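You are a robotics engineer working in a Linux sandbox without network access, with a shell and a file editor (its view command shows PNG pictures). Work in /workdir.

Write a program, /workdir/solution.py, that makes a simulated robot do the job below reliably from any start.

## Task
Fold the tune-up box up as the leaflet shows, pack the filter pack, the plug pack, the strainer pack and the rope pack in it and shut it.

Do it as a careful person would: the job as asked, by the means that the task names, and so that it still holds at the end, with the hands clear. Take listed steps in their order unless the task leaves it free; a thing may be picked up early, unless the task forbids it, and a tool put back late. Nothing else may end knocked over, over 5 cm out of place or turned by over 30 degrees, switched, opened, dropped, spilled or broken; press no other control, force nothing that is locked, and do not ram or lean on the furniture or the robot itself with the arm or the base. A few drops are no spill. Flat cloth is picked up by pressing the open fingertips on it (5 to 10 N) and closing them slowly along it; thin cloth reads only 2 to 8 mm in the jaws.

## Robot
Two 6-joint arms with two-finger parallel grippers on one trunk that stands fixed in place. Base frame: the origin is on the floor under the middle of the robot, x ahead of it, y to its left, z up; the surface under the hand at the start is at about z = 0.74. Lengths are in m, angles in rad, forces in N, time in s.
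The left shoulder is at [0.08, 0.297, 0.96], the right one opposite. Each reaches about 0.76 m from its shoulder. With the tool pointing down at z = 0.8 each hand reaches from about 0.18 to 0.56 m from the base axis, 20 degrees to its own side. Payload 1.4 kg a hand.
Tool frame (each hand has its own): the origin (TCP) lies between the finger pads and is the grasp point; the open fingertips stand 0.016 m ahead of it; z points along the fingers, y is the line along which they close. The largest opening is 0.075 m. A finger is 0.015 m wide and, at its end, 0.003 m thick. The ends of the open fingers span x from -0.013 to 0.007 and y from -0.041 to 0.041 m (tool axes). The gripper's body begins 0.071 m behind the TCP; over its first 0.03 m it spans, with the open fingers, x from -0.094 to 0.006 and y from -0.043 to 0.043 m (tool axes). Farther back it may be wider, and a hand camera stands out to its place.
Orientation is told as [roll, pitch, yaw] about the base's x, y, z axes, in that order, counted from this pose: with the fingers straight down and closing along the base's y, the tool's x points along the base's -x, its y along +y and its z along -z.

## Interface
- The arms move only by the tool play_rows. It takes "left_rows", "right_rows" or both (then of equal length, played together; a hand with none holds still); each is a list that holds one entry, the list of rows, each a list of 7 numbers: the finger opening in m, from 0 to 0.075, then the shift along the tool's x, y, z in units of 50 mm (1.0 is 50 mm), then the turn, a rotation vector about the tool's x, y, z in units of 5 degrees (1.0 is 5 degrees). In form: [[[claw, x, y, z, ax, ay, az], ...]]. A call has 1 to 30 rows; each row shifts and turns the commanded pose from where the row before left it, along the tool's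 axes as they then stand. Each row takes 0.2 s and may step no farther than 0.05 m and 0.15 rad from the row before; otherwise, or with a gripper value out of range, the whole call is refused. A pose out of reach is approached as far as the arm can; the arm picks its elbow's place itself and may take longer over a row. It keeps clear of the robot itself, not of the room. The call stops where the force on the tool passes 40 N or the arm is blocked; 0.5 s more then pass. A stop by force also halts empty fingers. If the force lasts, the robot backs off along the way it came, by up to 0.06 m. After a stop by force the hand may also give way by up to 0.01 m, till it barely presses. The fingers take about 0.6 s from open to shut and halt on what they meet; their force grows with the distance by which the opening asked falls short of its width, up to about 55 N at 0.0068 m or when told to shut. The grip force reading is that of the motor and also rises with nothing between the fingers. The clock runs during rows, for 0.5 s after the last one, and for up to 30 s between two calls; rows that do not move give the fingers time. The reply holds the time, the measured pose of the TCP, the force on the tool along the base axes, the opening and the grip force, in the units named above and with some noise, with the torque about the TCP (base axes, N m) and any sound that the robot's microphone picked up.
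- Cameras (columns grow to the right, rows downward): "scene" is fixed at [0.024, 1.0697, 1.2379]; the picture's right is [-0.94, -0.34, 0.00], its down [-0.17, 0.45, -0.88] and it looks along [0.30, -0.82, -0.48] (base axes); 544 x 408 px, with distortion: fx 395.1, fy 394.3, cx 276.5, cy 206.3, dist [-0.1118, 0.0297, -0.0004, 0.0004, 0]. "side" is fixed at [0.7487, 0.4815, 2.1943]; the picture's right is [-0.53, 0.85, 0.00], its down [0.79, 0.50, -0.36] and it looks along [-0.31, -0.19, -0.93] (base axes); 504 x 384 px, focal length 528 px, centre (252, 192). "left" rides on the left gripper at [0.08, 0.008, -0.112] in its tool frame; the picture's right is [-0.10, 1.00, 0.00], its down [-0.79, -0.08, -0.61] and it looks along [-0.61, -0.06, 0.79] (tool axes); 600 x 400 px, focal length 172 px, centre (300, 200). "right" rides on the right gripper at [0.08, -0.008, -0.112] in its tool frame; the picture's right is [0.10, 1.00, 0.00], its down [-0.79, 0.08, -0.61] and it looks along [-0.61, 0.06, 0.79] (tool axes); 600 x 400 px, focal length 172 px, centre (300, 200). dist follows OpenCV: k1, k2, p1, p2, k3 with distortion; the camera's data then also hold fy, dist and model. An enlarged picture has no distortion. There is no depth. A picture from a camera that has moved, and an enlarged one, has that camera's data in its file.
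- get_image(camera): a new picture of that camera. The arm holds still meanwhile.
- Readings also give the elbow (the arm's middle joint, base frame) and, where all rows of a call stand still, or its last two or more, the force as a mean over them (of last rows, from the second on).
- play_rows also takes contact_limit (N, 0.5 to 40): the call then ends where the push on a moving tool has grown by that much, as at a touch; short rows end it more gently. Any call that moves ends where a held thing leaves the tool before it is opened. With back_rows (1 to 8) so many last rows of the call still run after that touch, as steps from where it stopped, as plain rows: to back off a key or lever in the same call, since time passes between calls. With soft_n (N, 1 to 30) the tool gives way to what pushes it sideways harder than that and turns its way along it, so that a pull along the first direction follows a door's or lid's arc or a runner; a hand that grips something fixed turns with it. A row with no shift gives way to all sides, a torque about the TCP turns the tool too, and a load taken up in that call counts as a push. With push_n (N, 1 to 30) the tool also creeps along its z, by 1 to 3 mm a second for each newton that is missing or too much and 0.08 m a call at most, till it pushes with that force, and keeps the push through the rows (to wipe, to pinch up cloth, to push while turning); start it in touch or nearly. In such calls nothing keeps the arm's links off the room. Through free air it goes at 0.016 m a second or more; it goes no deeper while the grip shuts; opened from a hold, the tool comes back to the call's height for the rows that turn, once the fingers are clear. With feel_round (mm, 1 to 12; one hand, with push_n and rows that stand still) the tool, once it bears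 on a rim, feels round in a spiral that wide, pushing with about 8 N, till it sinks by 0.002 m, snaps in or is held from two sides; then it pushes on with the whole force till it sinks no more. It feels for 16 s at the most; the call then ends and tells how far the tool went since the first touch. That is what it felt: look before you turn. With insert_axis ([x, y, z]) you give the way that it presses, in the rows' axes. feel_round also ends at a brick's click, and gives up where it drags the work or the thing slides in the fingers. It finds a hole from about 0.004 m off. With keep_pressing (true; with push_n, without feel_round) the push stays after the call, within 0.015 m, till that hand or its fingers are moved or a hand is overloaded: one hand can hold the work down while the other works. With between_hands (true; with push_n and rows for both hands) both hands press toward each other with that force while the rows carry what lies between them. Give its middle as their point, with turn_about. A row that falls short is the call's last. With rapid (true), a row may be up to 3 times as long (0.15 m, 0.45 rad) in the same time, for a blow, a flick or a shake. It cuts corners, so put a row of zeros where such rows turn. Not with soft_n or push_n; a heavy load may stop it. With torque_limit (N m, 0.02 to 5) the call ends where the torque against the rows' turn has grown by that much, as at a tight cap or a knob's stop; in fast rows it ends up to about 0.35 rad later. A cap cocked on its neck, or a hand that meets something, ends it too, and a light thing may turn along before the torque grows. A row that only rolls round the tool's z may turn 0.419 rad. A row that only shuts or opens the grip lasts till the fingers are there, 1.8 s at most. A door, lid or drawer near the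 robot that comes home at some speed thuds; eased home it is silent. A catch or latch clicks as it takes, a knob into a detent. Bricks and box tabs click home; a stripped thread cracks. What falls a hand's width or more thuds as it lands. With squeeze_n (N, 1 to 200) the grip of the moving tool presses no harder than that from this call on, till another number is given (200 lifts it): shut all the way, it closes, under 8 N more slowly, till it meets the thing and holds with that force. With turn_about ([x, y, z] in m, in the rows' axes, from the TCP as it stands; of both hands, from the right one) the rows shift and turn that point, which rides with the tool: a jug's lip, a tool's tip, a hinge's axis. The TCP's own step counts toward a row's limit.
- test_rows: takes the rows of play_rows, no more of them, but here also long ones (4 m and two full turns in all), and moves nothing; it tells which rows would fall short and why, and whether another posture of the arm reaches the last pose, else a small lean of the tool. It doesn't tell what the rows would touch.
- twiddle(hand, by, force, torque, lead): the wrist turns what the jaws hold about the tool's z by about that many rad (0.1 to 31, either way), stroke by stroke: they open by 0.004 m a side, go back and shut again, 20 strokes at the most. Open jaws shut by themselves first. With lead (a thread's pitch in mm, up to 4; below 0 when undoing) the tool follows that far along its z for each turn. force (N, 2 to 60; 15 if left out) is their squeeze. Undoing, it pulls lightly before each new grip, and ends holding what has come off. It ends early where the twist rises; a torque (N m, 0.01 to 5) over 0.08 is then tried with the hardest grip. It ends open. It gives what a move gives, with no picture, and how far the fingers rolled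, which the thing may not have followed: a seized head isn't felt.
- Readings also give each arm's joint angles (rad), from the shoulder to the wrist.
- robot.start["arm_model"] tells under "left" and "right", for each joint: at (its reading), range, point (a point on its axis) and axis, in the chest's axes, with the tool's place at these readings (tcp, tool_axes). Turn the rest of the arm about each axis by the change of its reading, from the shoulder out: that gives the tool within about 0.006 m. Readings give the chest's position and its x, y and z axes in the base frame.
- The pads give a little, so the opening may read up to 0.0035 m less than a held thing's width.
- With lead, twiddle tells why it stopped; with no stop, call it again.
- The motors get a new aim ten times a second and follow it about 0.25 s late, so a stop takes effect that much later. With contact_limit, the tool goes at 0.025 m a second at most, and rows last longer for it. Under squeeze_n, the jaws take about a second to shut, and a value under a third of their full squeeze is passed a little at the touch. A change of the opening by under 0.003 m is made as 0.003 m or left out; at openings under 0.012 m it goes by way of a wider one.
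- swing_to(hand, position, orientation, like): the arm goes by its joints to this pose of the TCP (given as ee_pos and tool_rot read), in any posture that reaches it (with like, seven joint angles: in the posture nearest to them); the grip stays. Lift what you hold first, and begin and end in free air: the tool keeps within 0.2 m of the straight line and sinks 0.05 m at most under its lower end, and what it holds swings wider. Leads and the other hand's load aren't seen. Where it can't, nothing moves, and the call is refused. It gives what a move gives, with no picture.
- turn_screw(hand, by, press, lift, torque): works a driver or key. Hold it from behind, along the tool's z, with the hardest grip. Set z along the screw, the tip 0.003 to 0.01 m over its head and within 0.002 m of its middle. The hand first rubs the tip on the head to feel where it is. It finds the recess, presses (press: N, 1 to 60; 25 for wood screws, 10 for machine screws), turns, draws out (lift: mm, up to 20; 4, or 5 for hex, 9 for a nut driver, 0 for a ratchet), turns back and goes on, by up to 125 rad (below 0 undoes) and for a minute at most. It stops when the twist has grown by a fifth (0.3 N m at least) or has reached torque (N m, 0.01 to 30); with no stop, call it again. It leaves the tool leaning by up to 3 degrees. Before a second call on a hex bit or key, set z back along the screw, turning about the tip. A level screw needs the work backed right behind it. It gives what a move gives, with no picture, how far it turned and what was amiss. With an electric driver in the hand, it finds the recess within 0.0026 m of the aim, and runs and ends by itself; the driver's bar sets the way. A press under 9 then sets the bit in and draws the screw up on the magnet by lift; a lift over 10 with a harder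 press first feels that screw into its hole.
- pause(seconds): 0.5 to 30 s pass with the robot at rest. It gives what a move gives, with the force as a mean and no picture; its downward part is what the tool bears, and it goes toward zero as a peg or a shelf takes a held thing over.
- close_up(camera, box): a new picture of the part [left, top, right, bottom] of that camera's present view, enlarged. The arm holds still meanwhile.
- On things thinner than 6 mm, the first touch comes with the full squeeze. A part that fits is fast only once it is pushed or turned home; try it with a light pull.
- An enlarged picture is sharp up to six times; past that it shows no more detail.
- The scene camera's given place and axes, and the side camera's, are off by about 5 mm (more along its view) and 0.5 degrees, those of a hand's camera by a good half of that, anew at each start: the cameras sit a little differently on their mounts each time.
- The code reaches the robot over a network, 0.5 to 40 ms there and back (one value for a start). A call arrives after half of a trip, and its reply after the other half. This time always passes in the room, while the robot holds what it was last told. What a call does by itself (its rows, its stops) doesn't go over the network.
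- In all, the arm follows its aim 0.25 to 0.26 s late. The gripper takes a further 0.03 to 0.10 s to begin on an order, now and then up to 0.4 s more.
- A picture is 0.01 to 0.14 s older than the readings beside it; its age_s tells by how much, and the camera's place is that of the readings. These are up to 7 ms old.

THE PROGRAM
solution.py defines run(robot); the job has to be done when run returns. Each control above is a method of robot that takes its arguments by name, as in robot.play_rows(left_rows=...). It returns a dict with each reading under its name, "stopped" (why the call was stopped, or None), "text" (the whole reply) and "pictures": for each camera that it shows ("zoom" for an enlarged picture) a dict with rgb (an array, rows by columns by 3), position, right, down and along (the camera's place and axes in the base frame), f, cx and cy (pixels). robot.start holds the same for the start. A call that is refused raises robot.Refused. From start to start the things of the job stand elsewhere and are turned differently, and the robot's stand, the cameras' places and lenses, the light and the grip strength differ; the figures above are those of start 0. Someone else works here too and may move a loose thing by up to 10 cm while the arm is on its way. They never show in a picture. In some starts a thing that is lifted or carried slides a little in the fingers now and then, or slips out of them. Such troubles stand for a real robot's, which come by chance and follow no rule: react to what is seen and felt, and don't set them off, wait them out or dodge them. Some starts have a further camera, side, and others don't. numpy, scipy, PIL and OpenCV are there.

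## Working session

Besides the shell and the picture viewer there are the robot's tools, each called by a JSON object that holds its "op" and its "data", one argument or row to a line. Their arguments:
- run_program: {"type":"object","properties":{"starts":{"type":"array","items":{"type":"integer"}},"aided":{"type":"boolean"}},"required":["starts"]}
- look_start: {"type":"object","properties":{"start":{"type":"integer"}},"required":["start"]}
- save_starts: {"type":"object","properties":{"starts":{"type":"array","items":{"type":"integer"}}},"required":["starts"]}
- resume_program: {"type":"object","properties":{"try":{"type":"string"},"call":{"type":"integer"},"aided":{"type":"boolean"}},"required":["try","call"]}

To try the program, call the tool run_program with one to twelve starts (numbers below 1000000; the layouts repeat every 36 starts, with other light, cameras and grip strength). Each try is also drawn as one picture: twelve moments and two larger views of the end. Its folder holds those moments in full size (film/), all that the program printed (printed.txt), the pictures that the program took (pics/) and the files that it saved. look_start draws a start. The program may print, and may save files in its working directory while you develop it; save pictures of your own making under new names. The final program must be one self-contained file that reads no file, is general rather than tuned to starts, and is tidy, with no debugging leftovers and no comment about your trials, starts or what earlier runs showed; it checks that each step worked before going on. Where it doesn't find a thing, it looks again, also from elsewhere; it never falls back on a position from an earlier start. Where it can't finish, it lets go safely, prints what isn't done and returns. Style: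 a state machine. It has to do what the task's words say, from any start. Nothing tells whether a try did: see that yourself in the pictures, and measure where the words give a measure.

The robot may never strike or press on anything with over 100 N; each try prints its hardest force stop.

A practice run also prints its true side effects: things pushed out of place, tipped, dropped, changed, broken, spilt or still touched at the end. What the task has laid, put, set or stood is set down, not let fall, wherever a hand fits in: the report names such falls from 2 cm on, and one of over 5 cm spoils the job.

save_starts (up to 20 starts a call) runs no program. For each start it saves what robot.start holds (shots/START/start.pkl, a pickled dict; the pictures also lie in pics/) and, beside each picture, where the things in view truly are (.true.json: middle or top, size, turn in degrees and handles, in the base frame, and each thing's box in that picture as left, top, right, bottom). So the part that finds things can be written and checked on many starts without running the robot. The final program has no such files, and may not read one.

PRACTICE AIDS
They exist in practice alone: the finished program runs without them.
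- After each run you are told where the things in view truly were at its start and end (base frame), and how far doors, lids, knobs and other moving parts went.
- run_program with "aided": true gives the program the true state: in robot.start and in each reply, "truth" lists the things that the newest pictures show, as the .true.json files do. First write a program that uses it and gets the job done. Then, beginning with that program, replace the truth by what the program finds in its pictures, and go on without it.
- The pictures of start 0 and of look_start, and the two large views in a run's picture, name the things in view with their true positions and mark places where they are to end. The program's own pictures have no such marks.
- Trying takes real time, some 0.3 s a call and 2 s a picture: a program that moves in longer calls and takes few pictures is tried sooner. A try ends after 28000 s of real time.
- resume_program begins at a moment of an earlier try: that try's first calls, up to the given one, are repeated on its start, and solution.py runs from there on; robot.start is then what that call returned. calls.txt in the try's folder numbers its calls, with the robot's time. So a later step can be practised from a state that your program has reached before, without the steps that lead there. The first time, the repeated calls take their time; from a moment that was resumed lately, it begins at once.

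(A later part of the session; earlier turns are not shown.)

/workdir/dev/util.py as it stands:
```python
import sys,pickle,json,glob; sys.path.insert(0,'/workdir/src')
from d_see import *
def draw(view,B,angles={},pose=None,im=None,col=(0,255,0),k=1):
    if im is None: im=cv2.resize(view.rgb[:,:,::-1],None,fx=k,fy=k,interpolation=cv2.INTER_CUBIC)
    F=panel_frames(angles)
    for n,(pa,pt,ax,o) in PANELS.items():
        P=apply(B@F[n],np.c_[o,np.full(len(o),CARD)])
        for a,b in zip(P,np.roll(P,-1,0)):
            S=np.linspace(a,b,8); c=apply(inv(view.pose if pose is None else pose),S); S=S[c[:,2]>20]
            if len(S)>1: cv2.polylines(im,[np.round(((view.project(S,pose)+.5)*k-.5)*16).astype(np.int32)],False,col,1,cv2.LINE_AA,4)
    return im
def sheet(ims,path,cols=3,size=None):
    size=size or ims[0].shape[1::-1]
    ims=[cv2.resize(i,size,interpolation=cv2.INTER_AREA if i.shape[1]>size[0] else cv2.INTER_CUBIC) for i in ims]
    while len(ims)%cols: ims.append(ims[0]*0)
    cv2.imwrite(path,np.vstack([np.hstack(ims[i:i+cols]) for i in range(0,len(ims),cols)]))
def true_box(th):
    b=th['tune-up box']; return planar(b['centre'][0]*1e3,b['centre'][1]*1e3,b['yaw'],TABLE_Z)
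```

View /workdir/view/a.png

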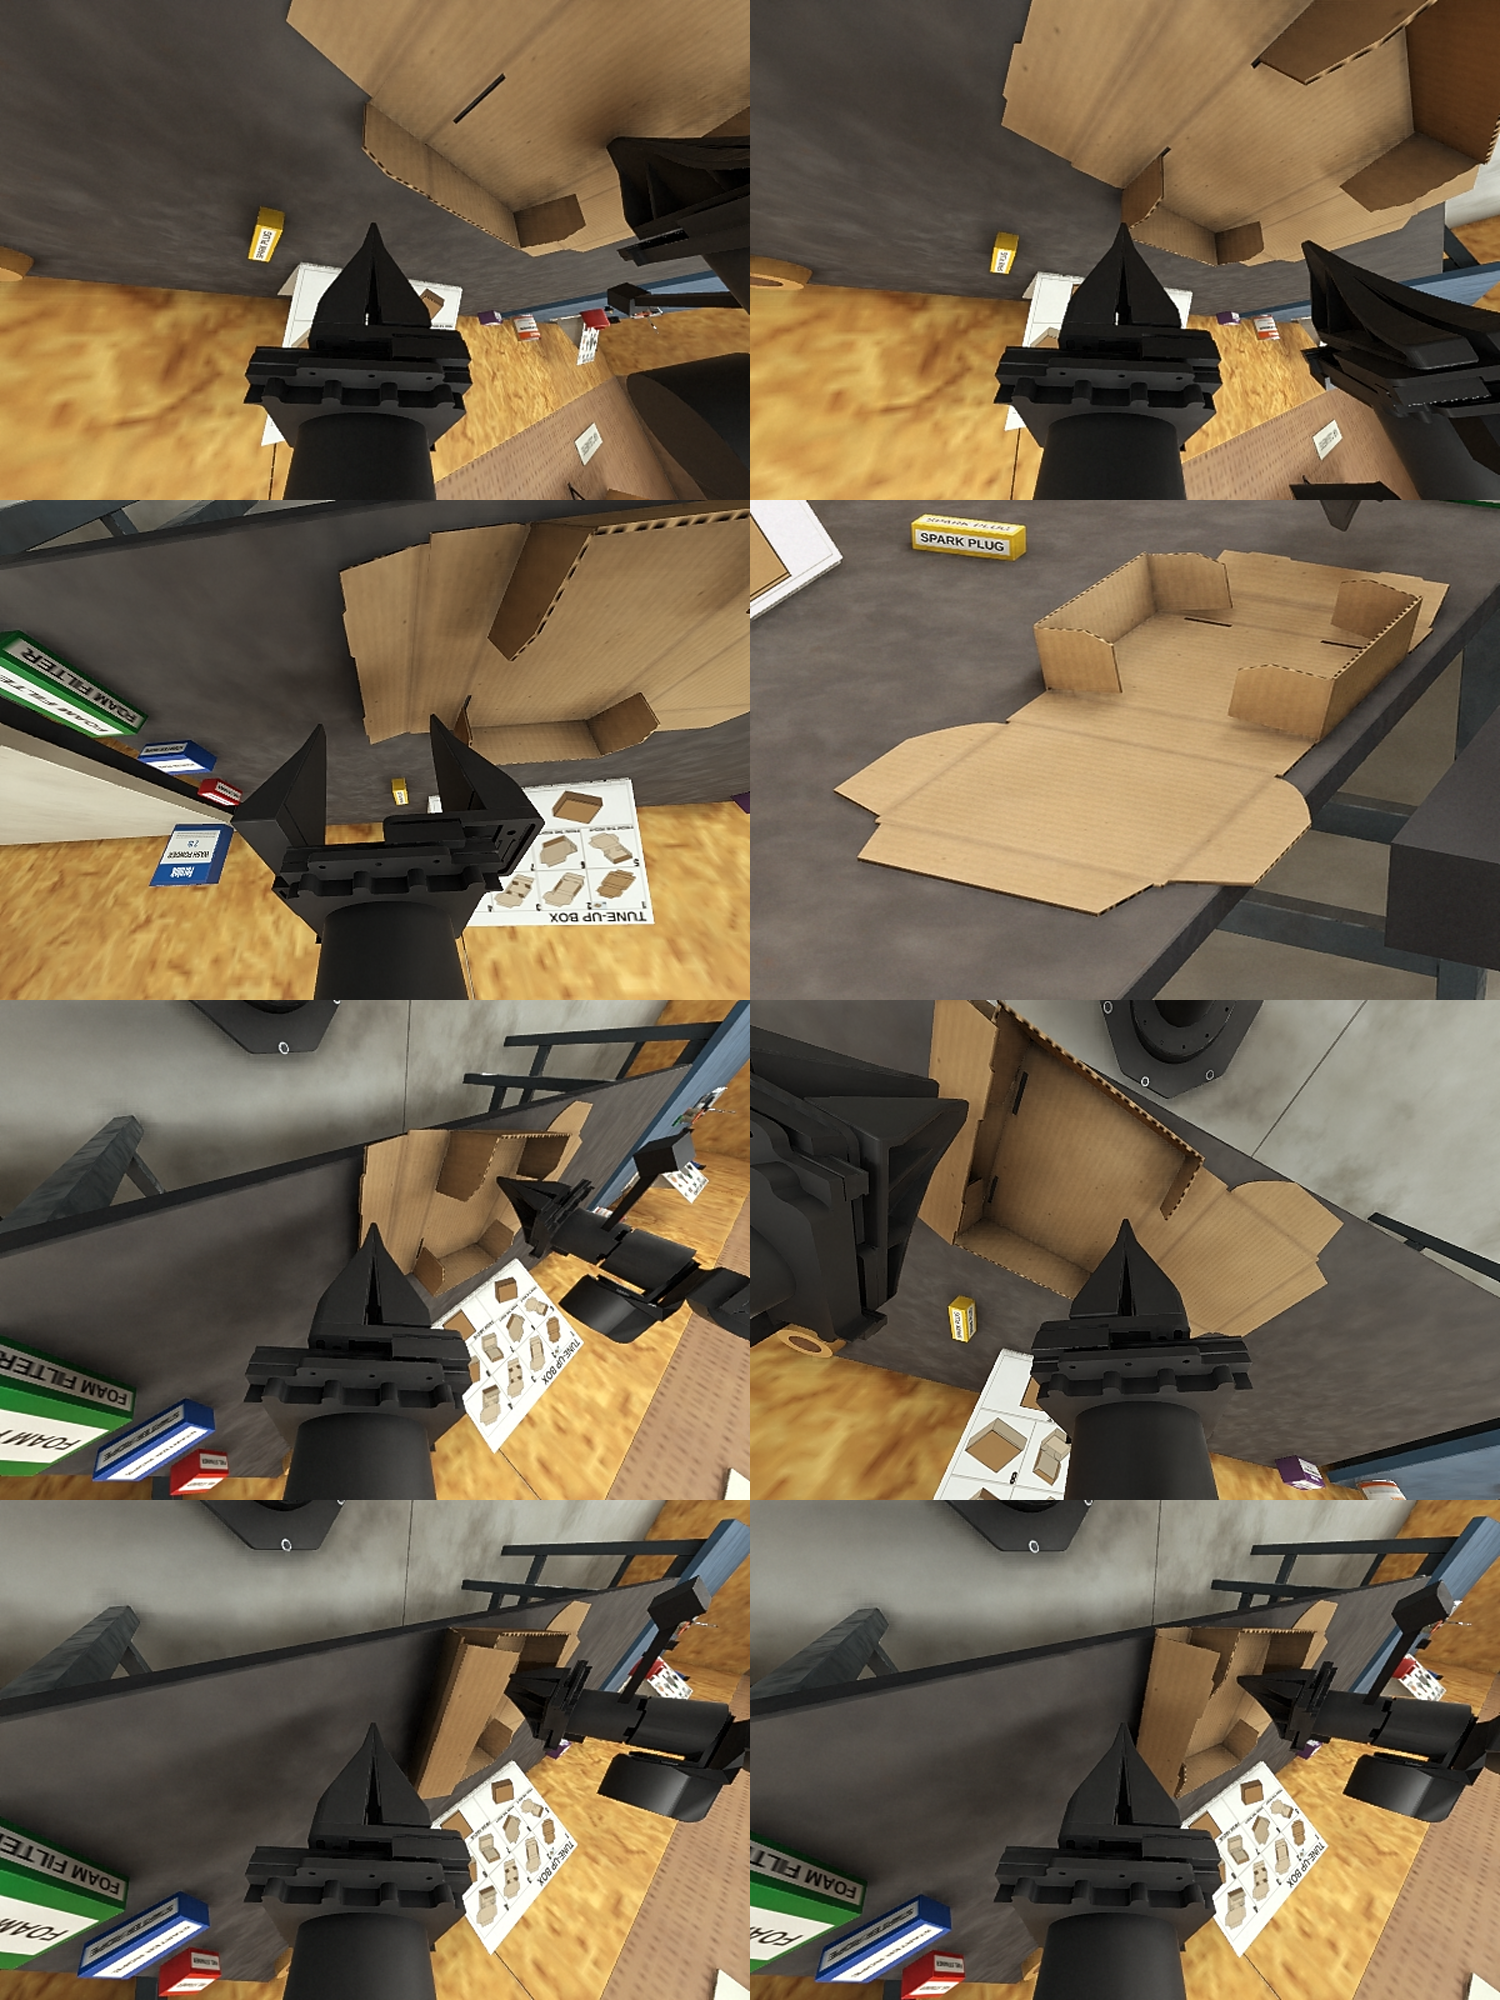

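```bash
cd /workdir; nproc; cat runs/129_start120/printed.txt; ls runs/129_start120/pics/*.png | tail -22 | xargs -n1 basename | tr '\n' ' '; python3 - <<'E'
import sys,glob; sys.path.insert(0,'dev')
from util import *
import cv2
fs=sorted(glob.glob('runs/129_start120/pics/*.png'),key=lambda f:int(f.split('/')[-1].split('_')[0]))[-9:]
print(fs)
sheet([cv2.imread(f) for f in fs],'view/a.png',cols=3,size=(600,400))
E
sed -n 1,260p src/d_see.py
```

```text
2
make_room: the plug pack is not in the fingers
make_room: the strainer pack is not where it was
raise_sides: the arm was stopped: stopped in row 4 (left hand): the force on the tool passed its limit at 56 N (the readings are from after the stop); the commanded pose is now the measured one
pack: the arm was stopped: stopped in row 3 (right hand): the force on the tool passed its limit at 59 N (the readings are from after the stop); the commanded pose is now the measured one
pack: the rope pack is not where it was
The box is folded, packed and shut.
942_right.png 943_right.png 951_right.png 952_zoom.png 954_right.png 960_right.png 968_zoom.png 969_left.png 970_right.png 971_scene.png 973_right.png 974_zoom.png 975_right.png 982_right.png 983_zoom.png 984_zoom.png 987_right.png 992_zoom.png 993_left.png 994_right.png 995_scene.png 997_right.png ['runs/129_start120/pics/1004_right.png', 'runs/129_start120/pics/1005_zoom.png', 'runs/129_start120/pics/1006_right.png', 'runs/129_start120/pics/1017_right.png', 'runs/129_start120/pics/1019_right.png', 'runs/129_start120/pics/1028_left.png', 'runs/129_start120/pics/1058_zoom.png', 'runs/129_start120/pics/1059_left.png', 'runs/129_start120/pics/1060_right.png']
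from c_box import *


# ---------------------------------------------------------------- seeing

COLOURS = {"rope": (200, 245, 0.33), "plug": (39, 62, 0.52), "filter": (85, 165, 0.33), "strainer": (-15, 14, 0.45),
           "wall": (22, 55, 0.55)}                                  # range of hue, least saturation
TABLE_TINT = np.exp([0.11, 0.0, -0.10])
FOUND = 0.6                     # the share of its contour that has to be seen in place for the box to count as found


def colour_gains(view):
    """Factors that take out a camera's colour cast, judged by the dark table ahead of the robot."""
    pixels = view.project(cuboid(range(360, 700, 10), range(-420, 500, 10), (TABLE_Z,)))[:, None]
    pixels = pixels[view.holds(pixels[:, 0]) & (sample(view.hidden, pixels)[:, 0] < 0.1)]
    if len(pixels) < 50:
        return np.ones(3)
    colours = sample(cv2.GaussianBlur(view.rgb.astype(np.float32), (0, 0), 1.5), pixels)[:, 0] + 2
    colours = colours[colours[:, 0] <= np.median(colours[:, 0])]
    return TABLE_TINT / np.median(colours / colours[:, 1:2], axis=0)


def card_likeness(rgb):
    """0 to 1 for each pixel: how much its colour is that of brown card, whatever the shade."""
    c = cv2.GaussianBlur(rgb.astype(np.float32), (0, 0), 0.7) + 2
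    warmth = np.log(c[..., 0] / c[..., 2])
    tint = np.log(c[..., 0] / c[..., 1]) - 0.42 * warmth
    return (np.clip((warmth - 0.25) / 0.2, 0, 1) * np.clip((1.25 - warmth) / 0.15, 0, 1)
            * np.clip((0.18 - abs(tint)) / 0.06, 0, 1) * np.clip((c[..., 0] - 25) / 20, 0, 1))


def sample(image, pixels):
    p = np.asarray(pixels, np.float32)
    return cv2.remap(image, p[..., 0], p[..., 1], cv2.INTER_LINEAR, borderMode=cv2.BORDER_REPLICATE)


def silhouette(view, parts):
    """Mask of the convex pieces (base frame) in a picture."""
    mask = np.zeros(view.size[::-1], np.uint8)
    for part in parts:
        depth = apply(inv(view.pose), part)[:, 2] - 25
        ahead, behind = depth > 0, depth <= 0
        if not ahead.any():
            continue
        s = (depth[ahead, None] / (depth[ahead, None] - depth[None, behind]))[..., None]
        cuts = (part[ahead, None] * (1 - s) + part[None, behind] * s).reshape(-1, 3)
        pixels = np.clip(view.project(np.vstack([part[ahead], cuts])), -2e4, 2e4)
        cv2.fillConvexPoly(mask, cv2.convexHull(np.round(pixels).astype(np.int32)), 1)
    return mask


def colour_mask(view, name):
    """The pixels that have the colour of a pack, the white of the leaflet or the orange of the wall.

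    Pixels that glare has made pale count where they join the colour."""
    hue, strength, light = view.hsv
    if name == "leaflet":
        mask = (strength < 0.2) & (light > 0.55)
    else:
        low, high, least = COLOURS[name]
        mask = ((hue - low) % 360 < high - low) & (strength > least) & (light > 0.08)
        pale = ((hue - low - 4) % 360 < high - low - 4) & (strength > 0.1) & (light > 0.4) & (name != "wall")
        mask = ndimage.binary_propagation(mask, np.ones((3, 3)), mask | pale)
    return (mask & (view.robot == 0)).astype(np.uint8)


def blobs(mask, joined, least):
    """The convex outlines of a mask's patches, the largest first; patches nearer than some pixels count as one."""
    labels, _ = ndimage.label(cv2.dilate(mask, np.ones((joined, joined), np.uint8)))
    areas = np.bincount((labels * mask).ravel())[1:]
    return [cv2.convexHull(np.argwhere((labels == i + 1) & (mask > 0))[:, ::-1].astype(np.int32))[:, 0].astype(float)
            for i in np.argsort(-areas)[:40] if areas[i] >= least]


def fit_cuboid(view, outline, half, pose_of, guesses, hidden):
    """Fits a cuboid, whose pose is a function of some numbers, to a convex outline that may be cut short.

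    Returns the pose, the misfit in mm and the share of the outline that was in plain view."""
    ways = np.array([(cosd(a), sind(a)) for a in range(0, 360, 10)])
    extent = outline @ ways.T
    beyond = outline[extent.argmax(0)] + 2.5 * ways
    covered = cv2.dilate(hidden.astype(np.float32), np.ones((5, 5), np.uint8))
    plain = view.holds(beyond) & (sample(covered, beyond[:, None])[:, 0] == 0)

    def misfit(p):
        F = pose_of(p)
        over = (view.project(apply(F, CORNERS * half)) @ ways.T).max(0) - extent.max(0) - 0.5
        scale = max(apply(inv(view.pose), F[:3, 3])[2], 50.0) / view.f[0]
        return scale * np.where(plain, over, np.minimum(over, 0.03 * over))

    result = min((optimize.least_squares(misfit, p, loss="soft_l1", f_scale=2.0, max_nfev=30) for p in guesses),
                 key=lambda r: r.cost)
    return pose_of(result.x), math.sqrt(np.sum(result.fun ** 2) / max(plain.sum(), 1)), plain.mean()


def table_edge(views, inward, offsets, alongs):
    """The innermost line (inward normal, offset) on the table's level along which the colour jumps; None if there is none."""
    turns = np.arange(-3, 3.1, 0.75)
    jump, seen = np.zeros((2, len(turns), len(offsets)))
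    for view in views:
        shades = np.log(cv2.GaussianBlur(view.rgb.astype(np.float32), (0, 0), 0.7) + 10)
        for i, normal in enumerate(rot(Z, turn) @ inward for turn in turns):
            points = offsets[:, None, None] * normal + alongs[None, :, None] * np.cross(Z, normal) + TABLE_Z * Z
            inner, outer = (view.project(points + side * normal) for side in (4, -4))
            clear = np.all([view.holds(p, 3) & (sample(view.hidden + view.box, p) < 0.1) for p in (inner, outer)], axis=0)
            clear &= np.linalg.norm(inner - outer, axis=2) > 2.5
            change = np.abs(sample(shades, outer) - sample(shades, inner)).max(2)
            jump[i] += np.sum(clear * np.clip((change - 0.05) / 0.12, 0, 1), axis=1)
            seen[i] += clear.sum(1)
    scores = ndimage.gaussian_filter1d(jump / (seen + 6), 1.0, axis=1)
    strong = np.flatnonzero(scores.max(0) > 0.5)
    if not strong.size:
        return None
    scores[:, offsets < offsets[strong[-1]] - 14] = 0
    i, j = np.unravel_index(scores.argmax(), scores.shape)
    return rot(Z, turns[i]) @ inward, offsets[j]


def build_edge_samples():
    """Points along the panels' outlines, with panel number, direction along and direction outward."""
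    rows = []
    for i, (_, _, _, outline) in enumerate(PANELS.values()):
        after = np.roll(outline, -1, 0)
        turn = np.sign(np.sum(outline[:, 0] * after[:, 1] - outline[:, 1] * after[:, 0]))
        for a, b in zip(outline, after):
            length = np.linalg.norm(b - a)
            count, t = int(length / 6), (b - a) / length
            rows += [[i, *(a + (k + 0.5) / count * (b - a)), CARD / 2, *t, 0, turn * t[1], -turn * t[0], 0]
                     for k in range(count)]
    rows = np.array(rows)
    return rows[:, 0].astype(int), rows[:, 1:4], rows[:, 4:7], rows[:, 7:]


EDGE_PANEL, EDGE_POINT, EDGE_ALONG, EDGE_OUT = build_edge_samples()


def panel_slabs(frames):
    return [apply(frames[name], np.vstack([np.c_[outline, np.full(len(outline), z)] for z in (0, CARD)]))
            for name, (_, _, _, outline) in PANELS.items()]


def edge_points(frames):
    stack = np.array([frames[name] for name in PANELS])[EDGE_PANEL]
    return np.einsum("nij,nj->ni", stack[:, :3, :3], EDGE_POINT) + stack[:, :3, 3]


def outline_in(view, frames):
    """The points of the box's outer contour: panel numbers, places, pixels and outward directions."""
    R, middle = np.array([frames[name][:3, :3] for name in PANELS])[EDGE_PANEL], edge_points(frames)
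    along, out = np.einsum("nij,nj->ni", R, EDGE_ALONG), np.einsum("nij,nj->ni", R, EDGE_OUT)
    across = np.cross(middle - view.pose[:3, 3], along)
    across *= np.sign(np.sum(across * out, 1))[:, None] / (np.linalg.norm(across, axis=1)[:, None] + 1e-9)
    points = middle + R[:, :, 2] * (CARD / 2 * np.sign(np.sum(across * R[:, :, 2], 1)))[:, None]
    pixels = view.project(points)
    tangent = view.project(points + along) - pixels
    normal = np.c_[tangent[:, 1], -tangent[:, 0]] / (np.linalg.norm(tangent, axis=1)[:, None] + 1e-9)
    normal *= np.sign(np.sum((view.project(points + across) - pixels) * normal, 1))[:, None]
    box = silhouette(view, panel_slabs(frames)).astype(np.float32)
    beyond = sample(box, pixels[:, None] + np.array([2.5, 4.0])[None, :, None] * normal[:, None]).max(1)
    keep = view.holds(pixels, 4) & (apply(inv(view.pose), points)[:, 2] > 40) & (beyond < 0.3)
    return EDGE_PANEL[keep], points[keep], pixels[keep], normal[keep]


def find_card_edges(view, pixels, normals, reach, hidden):
    """Offsets along the normals to where the card ends, and whether such an edge was found."""
    s = np.arange(-np.ceil(reach.max()) - 4, np.ceil(reach.max()) + 4.01, 0.5)
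    line = pixels[:, None] + s[None, :, None] * normals[:, None]
    step = ndimage.correlate1d(sample(view.card, line), np.r_[np.ones(6), 0, -np.ones(6)] / 6, mode="nearest")
    slope = -ndimage.gaussian_filter1d(sample(view.warm, line), 1.5, order=1)
    usable = (step > 0.45) & (abs(s) <= reach[:, None]) & (sample(hidden, line) < 0.1) & view.holds(line, 2)
    score = np.where(usable, slope, 0) * np.exp(-0.5 * (s / reach[:, None]) ** 2)
    i, n = np.clip(score.argmax(1), 1, len(s) - 2), np.arange(len(pixels))
    a, b, c = slope[n, i - 1], slope[n, i], slope[n, i + 1]
    return s[i] + 0.5 * np.clip(0.5 * (a - c) / (a - 2 * b + c - 1e-9), -1, 1), score[n, i] > 0.6


def edge_pairs(view, frames, depths):
    """Pairs of points just inside and just outside the box's contour."""
    R = np.array([frames[name][:3, :3] for name in PANELS])[EDGE_PANEL]
    middle, out = edge_points(frames), np.einsum("nij,nj->ni", R, EDGE_OUT)
    middle, out = np.tile(middle[::2], (len(depths), 1)), np.vstack([depth * out[::2] for depth in depths])
    box, beyond = silhouette(view, panel_slabs(frames)).astype(np.float32), view.project(middle + out)
    keep = (sample(box, beyond[:, None])[:, 0] < 0.1) & view.holds(beyond)
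    return (middle - out)[keep], (middle + out)[keep]


def best_shift(sightings, pivot, spans, steps):
    """The move (x, y, yaw) on the table that puts most of a thing's colour inside its contour and least outside.

    A sighting is a view, the colour's likeness in it, and the pairs of points inside and outside the contour."""
    xs, ys, yaws = (step * np.arange(-math.ceil(span / step), math.ceil(span / step) + 1) for span, step in zip(spans, steps))
    shifts = cuboid(xs, ys, (0,))
    scores = np.zeros((len(yaws), len(shifts)))
    for view, likeness, pairs in sightings:
        for row, yaw in zip(scores, yaws if len(pairs[0]) else ()):
            pixels = [view.project(apply(turn_about(pivot, Z, yaw), points) + shifts[:, None]) for points in pairs]
            clear = np.all([view.holds(p) & (sample(view.hidden, p) < 0.1) for p in pixels], axis=0)
            row += np.sum(clear * (sample(likeness, pixels[0]) - sample(likeness, pixels[1]) - 0.3), axis=1)
    scores -= 0.05 * (np.linalg.norm(shifts, axis=1) + 3 * np.abs(yaws)[:, None]) * 100 / max(100, spans[0])
    i, j = np.unravel_index(scores.argmax(), scores.shape)
    return np.array([*shifts[j, :2], yaws[i]]), scores.max()


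def locate(sightings_at, place, span, turn):
    """Searches round a place (x, y, yaw), first coarsely, then finely; returns the best place and its score."""
    for spans, steps, depths in (((span, span, turn), (12, 12, 5), (9, 20)), ((9, 9, 4), (3, 3, 1.3), (4, 8))):
        move, score = best_shift(sightings_at(place, depths), np.array([*place[:2], TABLE_Z]), spans, steps)
        place = place + move
    return place, score


def flutes(view, F, ear):
    """How strongly the pattern of the card's flutes shows where an ear's upper edge would be."""
    su, sv = np.sign(PANELS[ear][3][0])
    v = np.arange(88.0, 143.0)
    u = np.interp(v, (124, 143.2), (148, 138))
    lines = [np.c_[su * (u + du), sv * v, np.full(len(v), z)] for z in np.linspace(-1, 4, 5) for du in (-1.5, 0, 1.5)]
    pixels = view.project(apply(F, np.array(lines)))
    shade = np.log(sample(view.rgb[..., 0].astype(np.float32), pixels) + 10)
    ripple = np.clip(shade - ndimage.uniform_filter1d(shade, 8, axis=1), -0.3, 0.3)
    ripple *= (sample(view.hidden, pixels) < 0.1) * view.holds(pixels)
    return np.abs(np.mean(ripple * np.exp(2j * np.pi * v / FLUTE), 1)).max()


def agreement(view, frames, panel=""):
    """How well the box's silhouette covers card, in square millimetres; an ear also counts by its cut edge."""
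    scale = np.linalg.norm(frames["floor"][:3, 3] - view.pose[:3, 3]) / view.f[0]
    score = scale ** 2 * np.sum(silhouette(view, panel_slabs(frames)) * (view.card - 0.5) * (1 - view.hidden))
    return score + (1e4 * flutes(view, frames[panel], panel) if panel.endswith(" ear") else 0.0)


def is_plain(view, pixels, normals, middle):
    """Whether the contour can be told there: the card is lit, and what lies behind it is the table near by."""
    lit = sample(view.rgb[..., 0].astype(np.float32), (pixels - 3 * normals)[:, None])[:, 0] > 45
    near = np.linalg.norm(view.on_level(pixels, TABLE_Z) - middle, axis=1) < 480
    return lit & near & (view.rays(pixels)[:, 2] < 0)


class Estimate:
    """Kalman filter over the errors of arms and cameras, the box's place and its crease angles."""

    SLACK = np.array([1.6] * 3 + [0.3] * 3)

    def __init__(self):
        spreads = {"place": [1.0, 1.0, 0.2], "creases": [0.2] * len(CREASES), "scene": [8.0, 8.0, 12.0] + [0.7] * 3}
        for hand in HANDS:
            spreads[hand, "arm"] = [3.0] * 6 + [12.0] * 3 + [2.0] * 15 + [3.0] * 3
            spreads[hand, "mount"] = [3.5] * 3 + [0.35] * 3
            spreads[hand, "slack"] = list(self.SLACK)
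        ends = np.cumsum([len(s) for s in spreads.values()])
        self.part = {key: np.arange(end - len(s), end) for (key, s), end in zip(spreads.items(), ends)}
        self.P = np.diag(np.concatenate(list(spreads.values())) ** 2)
        self.x = np.zeros(ends[-1])
        self.last_joints = {}
        self.lying_on = "floor"

    def loosen(self, index, spread, value=None):
        """Forgets what was known about some of the state."""
        self.P[index, :] = self.P[:, index] = 0
        self.P[index, index] = np.square(spread)
```

View /workdir/view/a.png

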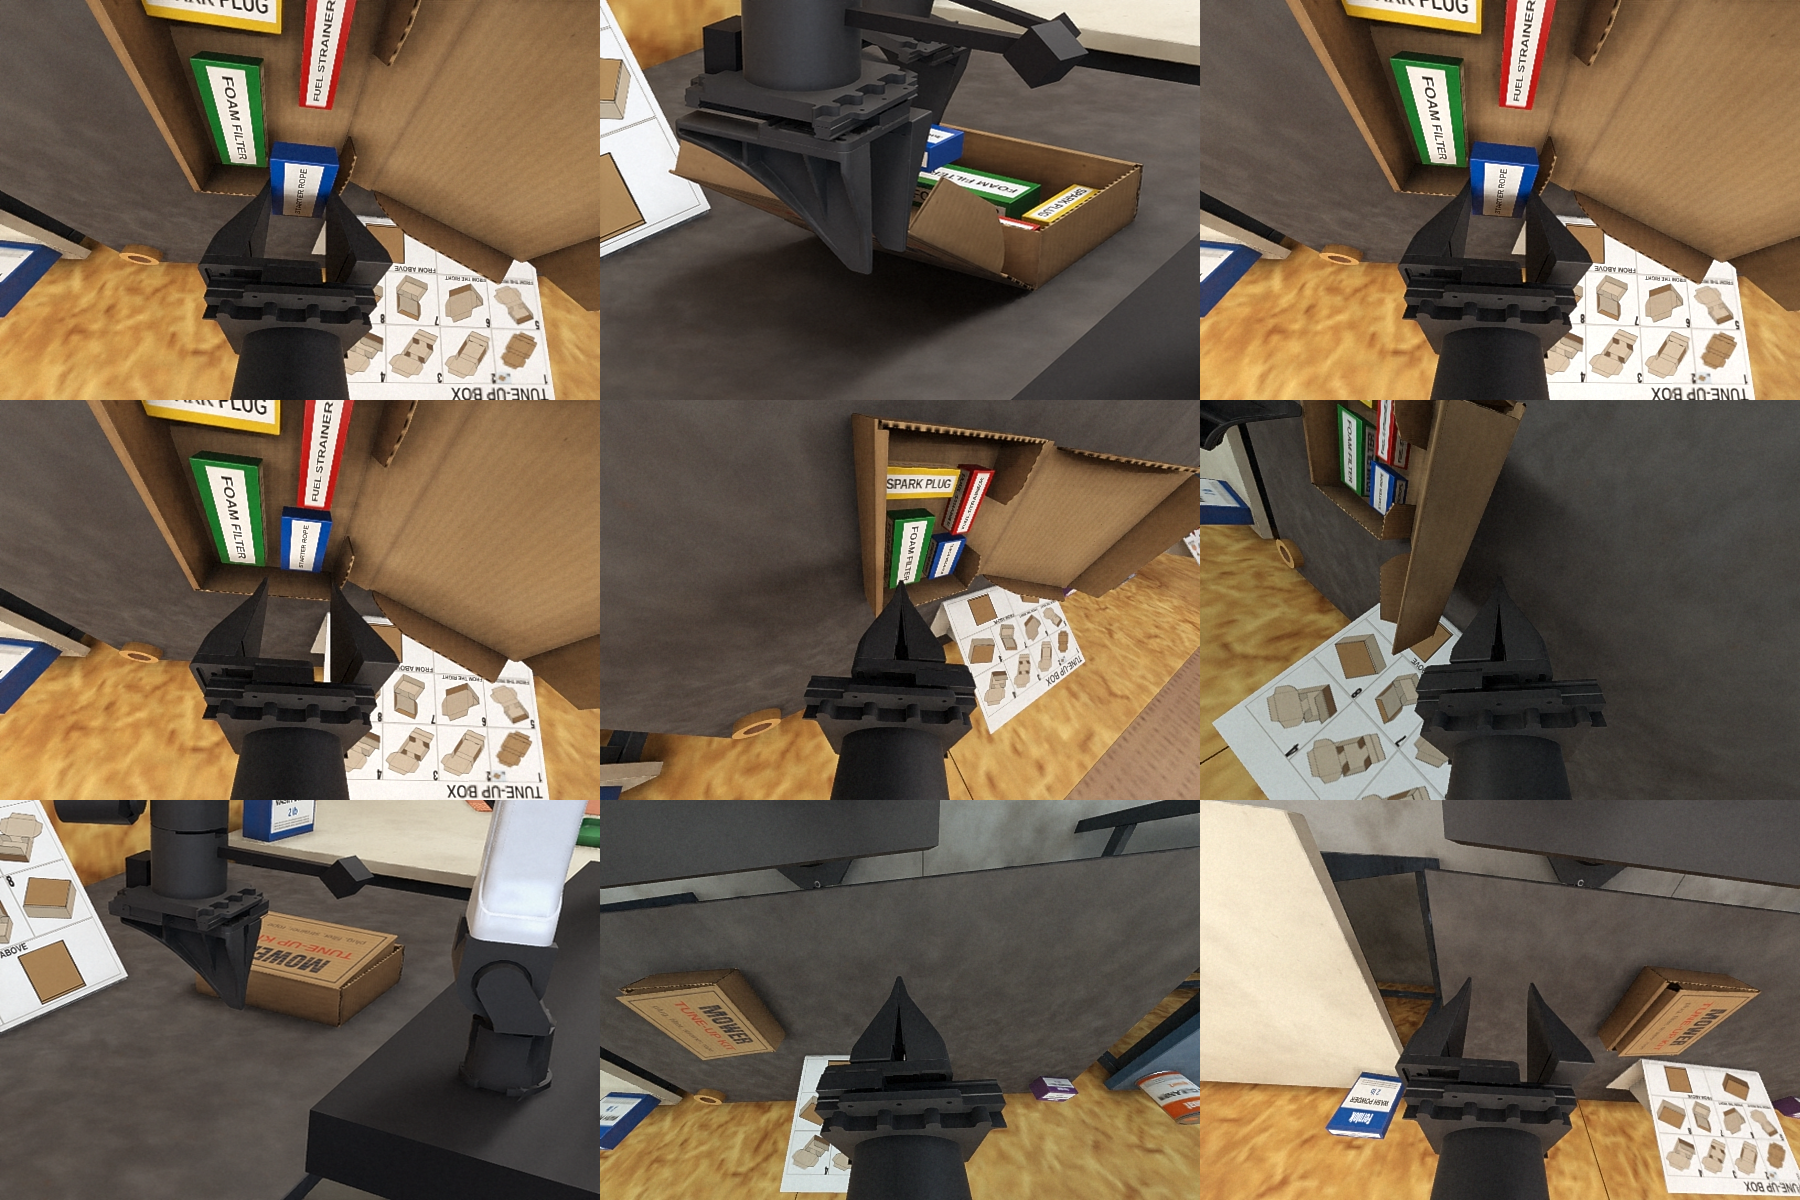

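```bash
cd /workdir; ls runs/129_start120/film; python3 - <<'E'
import cv2
im=cv2.imread('runs/129_start120/film.png')[600:]
a=cv2.resize(im,None,fx=1.5,fy=1.5,interpolation=cv2.INTER_CUBIC)
b=cv2.imread('runs/129_start120/pics/1017_right.png')[:200,100:420]; c=cv2.imread('runs/129_start120/pics/1019_right.png')[:200,200:520]
import numpy as np
r=np.hstack([cv2.resize(x,None,fx=3,fy=3,interpolation=cv2.INTER_CUBIC) for x in (b,c)])
cv2.imwrite('view/a.png',np.vstack([a,r]))
E
cat src/c_box.py | sed -n 1,70p; grep -h -E "tuck|press [0-9]|home" runs/123_start72/log.txt runs/123_start81/log.txt | cut -c1-200
```

```text
00_0s.png
01_42s.png
02_92s.png
03_139s.png
04_217s.png
05_340s.png
06_578s.png
07_720s.png
08_895s.png
09_1114s.png
10_1373s.png
11_1595s.png
from b_arm import *


# ---------------------------------------------------------------- the box

CARD = 3.0
FLUTE = 7.65
TABLE_Z = 740.0


def mirrored(outline):
    return [(-u, v) for u, v in outline[::-1]]


def symmetric(half):
    return half + mirrored(half)


def build_panels():
    """Panel name -> (parent, point on its crease, crease axis, outline), in the flat blank.

    The origin lies on the table under the middle of the floor; the lid is toward +v.
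    """
    ear = [(100, 83.5), (148, 83.5), (148, 124), (138, 143.2), (100, 143.2)]
    wing = [(92.5, 146.3), (100, 148), (110, 154.3), (120, 164), (129, 179), (137.2, 195.3), (137.2, 278.7),
            (92.5, 295.6)]
    panels = {
        "floor": (None, (0, 0), X, symmetric([(96.5, -86.6), (96.5, 86.6)])),
        "front": ("floor", (0, -86.6), -X, symmetric([(98, -140), (98, -86.6)])),
        "ridge": ("front", (0, -139.7), -X, symmetric([(94.3, -146.4), (94.5, -140)])),
        "inner": ("ridge", (0, -146.4), -X, symmetric([(36, -198), (38, -201), (68, -201), (70, -198),
                                                       (91, -198), (94.3, -146.4)])),
        "back": ("floor", (0, 86.6), X, symmetric([(96.5, 86.6), (96.5, 140)])),
        "lid": ("back", (0, 139.7), X, symmetric([(92.5, 140), (92.5, 302.7)])),
        "flap": ("lid", (0, 302.3), X, symmetric([(87, 302.7), (76, 347.5)])),
    }
    for name, s in (("near", -1), ("far", 1)):
        def place(outline, s=s):
            return outline if s > 0 else mirrored(outline)
        panels[name + " side"] = ("floor", (s * 96.5, 0), -s * Y,
                                  place([(96.5, -83.5), (149.7, -83.5), (149.7, 83.5), (96.5, 83.5)]))
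        panels[name + " front ear"] = (name + " side", (0, -83.2), -X, place([(u, -v) for u, v in ear[::-1]]))
        panels[name + " back ear"] = (name + " side", (0, 83.2), X, place(ear))
        panels[name + " wing"] = ("lid", (s * 92.5, 0), -s * Y, place(wing))
    return {name: (parent, np.array([*point, CARD / 2]), axis, np.array(outline, float))
            for name, (parent, point, axis, outline) in panels.items()}


PANELS = build_panels()
CREASES = [name for name in PANELS if name != "floor"]


def panel_frames(angles):
    """Where each panel of the flat blank goes under the given crease angles."""
    frames = {"floor": np.eye(4)}
    for name in CREASES:
        parent, point, axis, _ = PANELS[name]
        frames[name] = frames[parent] @ turn_about(point, axis, angles.get(name, 0.0))
    return frames


class View:
    """A picture with its camera; the pose's columns are right, down and along."""

    def __init__(self, name, picture):
        self.name = name
        self.rgb = np.asarray(picture["rgb"])
        R = Rotation.from_matrix(np.column_stack([picture[k] for k in ("right", "down", "along")])).as_matrix()
        self.given = self.pose = frame(R, 1000 * np.asarray(picture["position"], float))
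        self.f = np.array([picture["f"], picture.get("fy", picture["f"])], float)grep: runs/123_start72/log.txt: No such file or directory
grep: runs/123_start81/log.txt: No such file or directory
```

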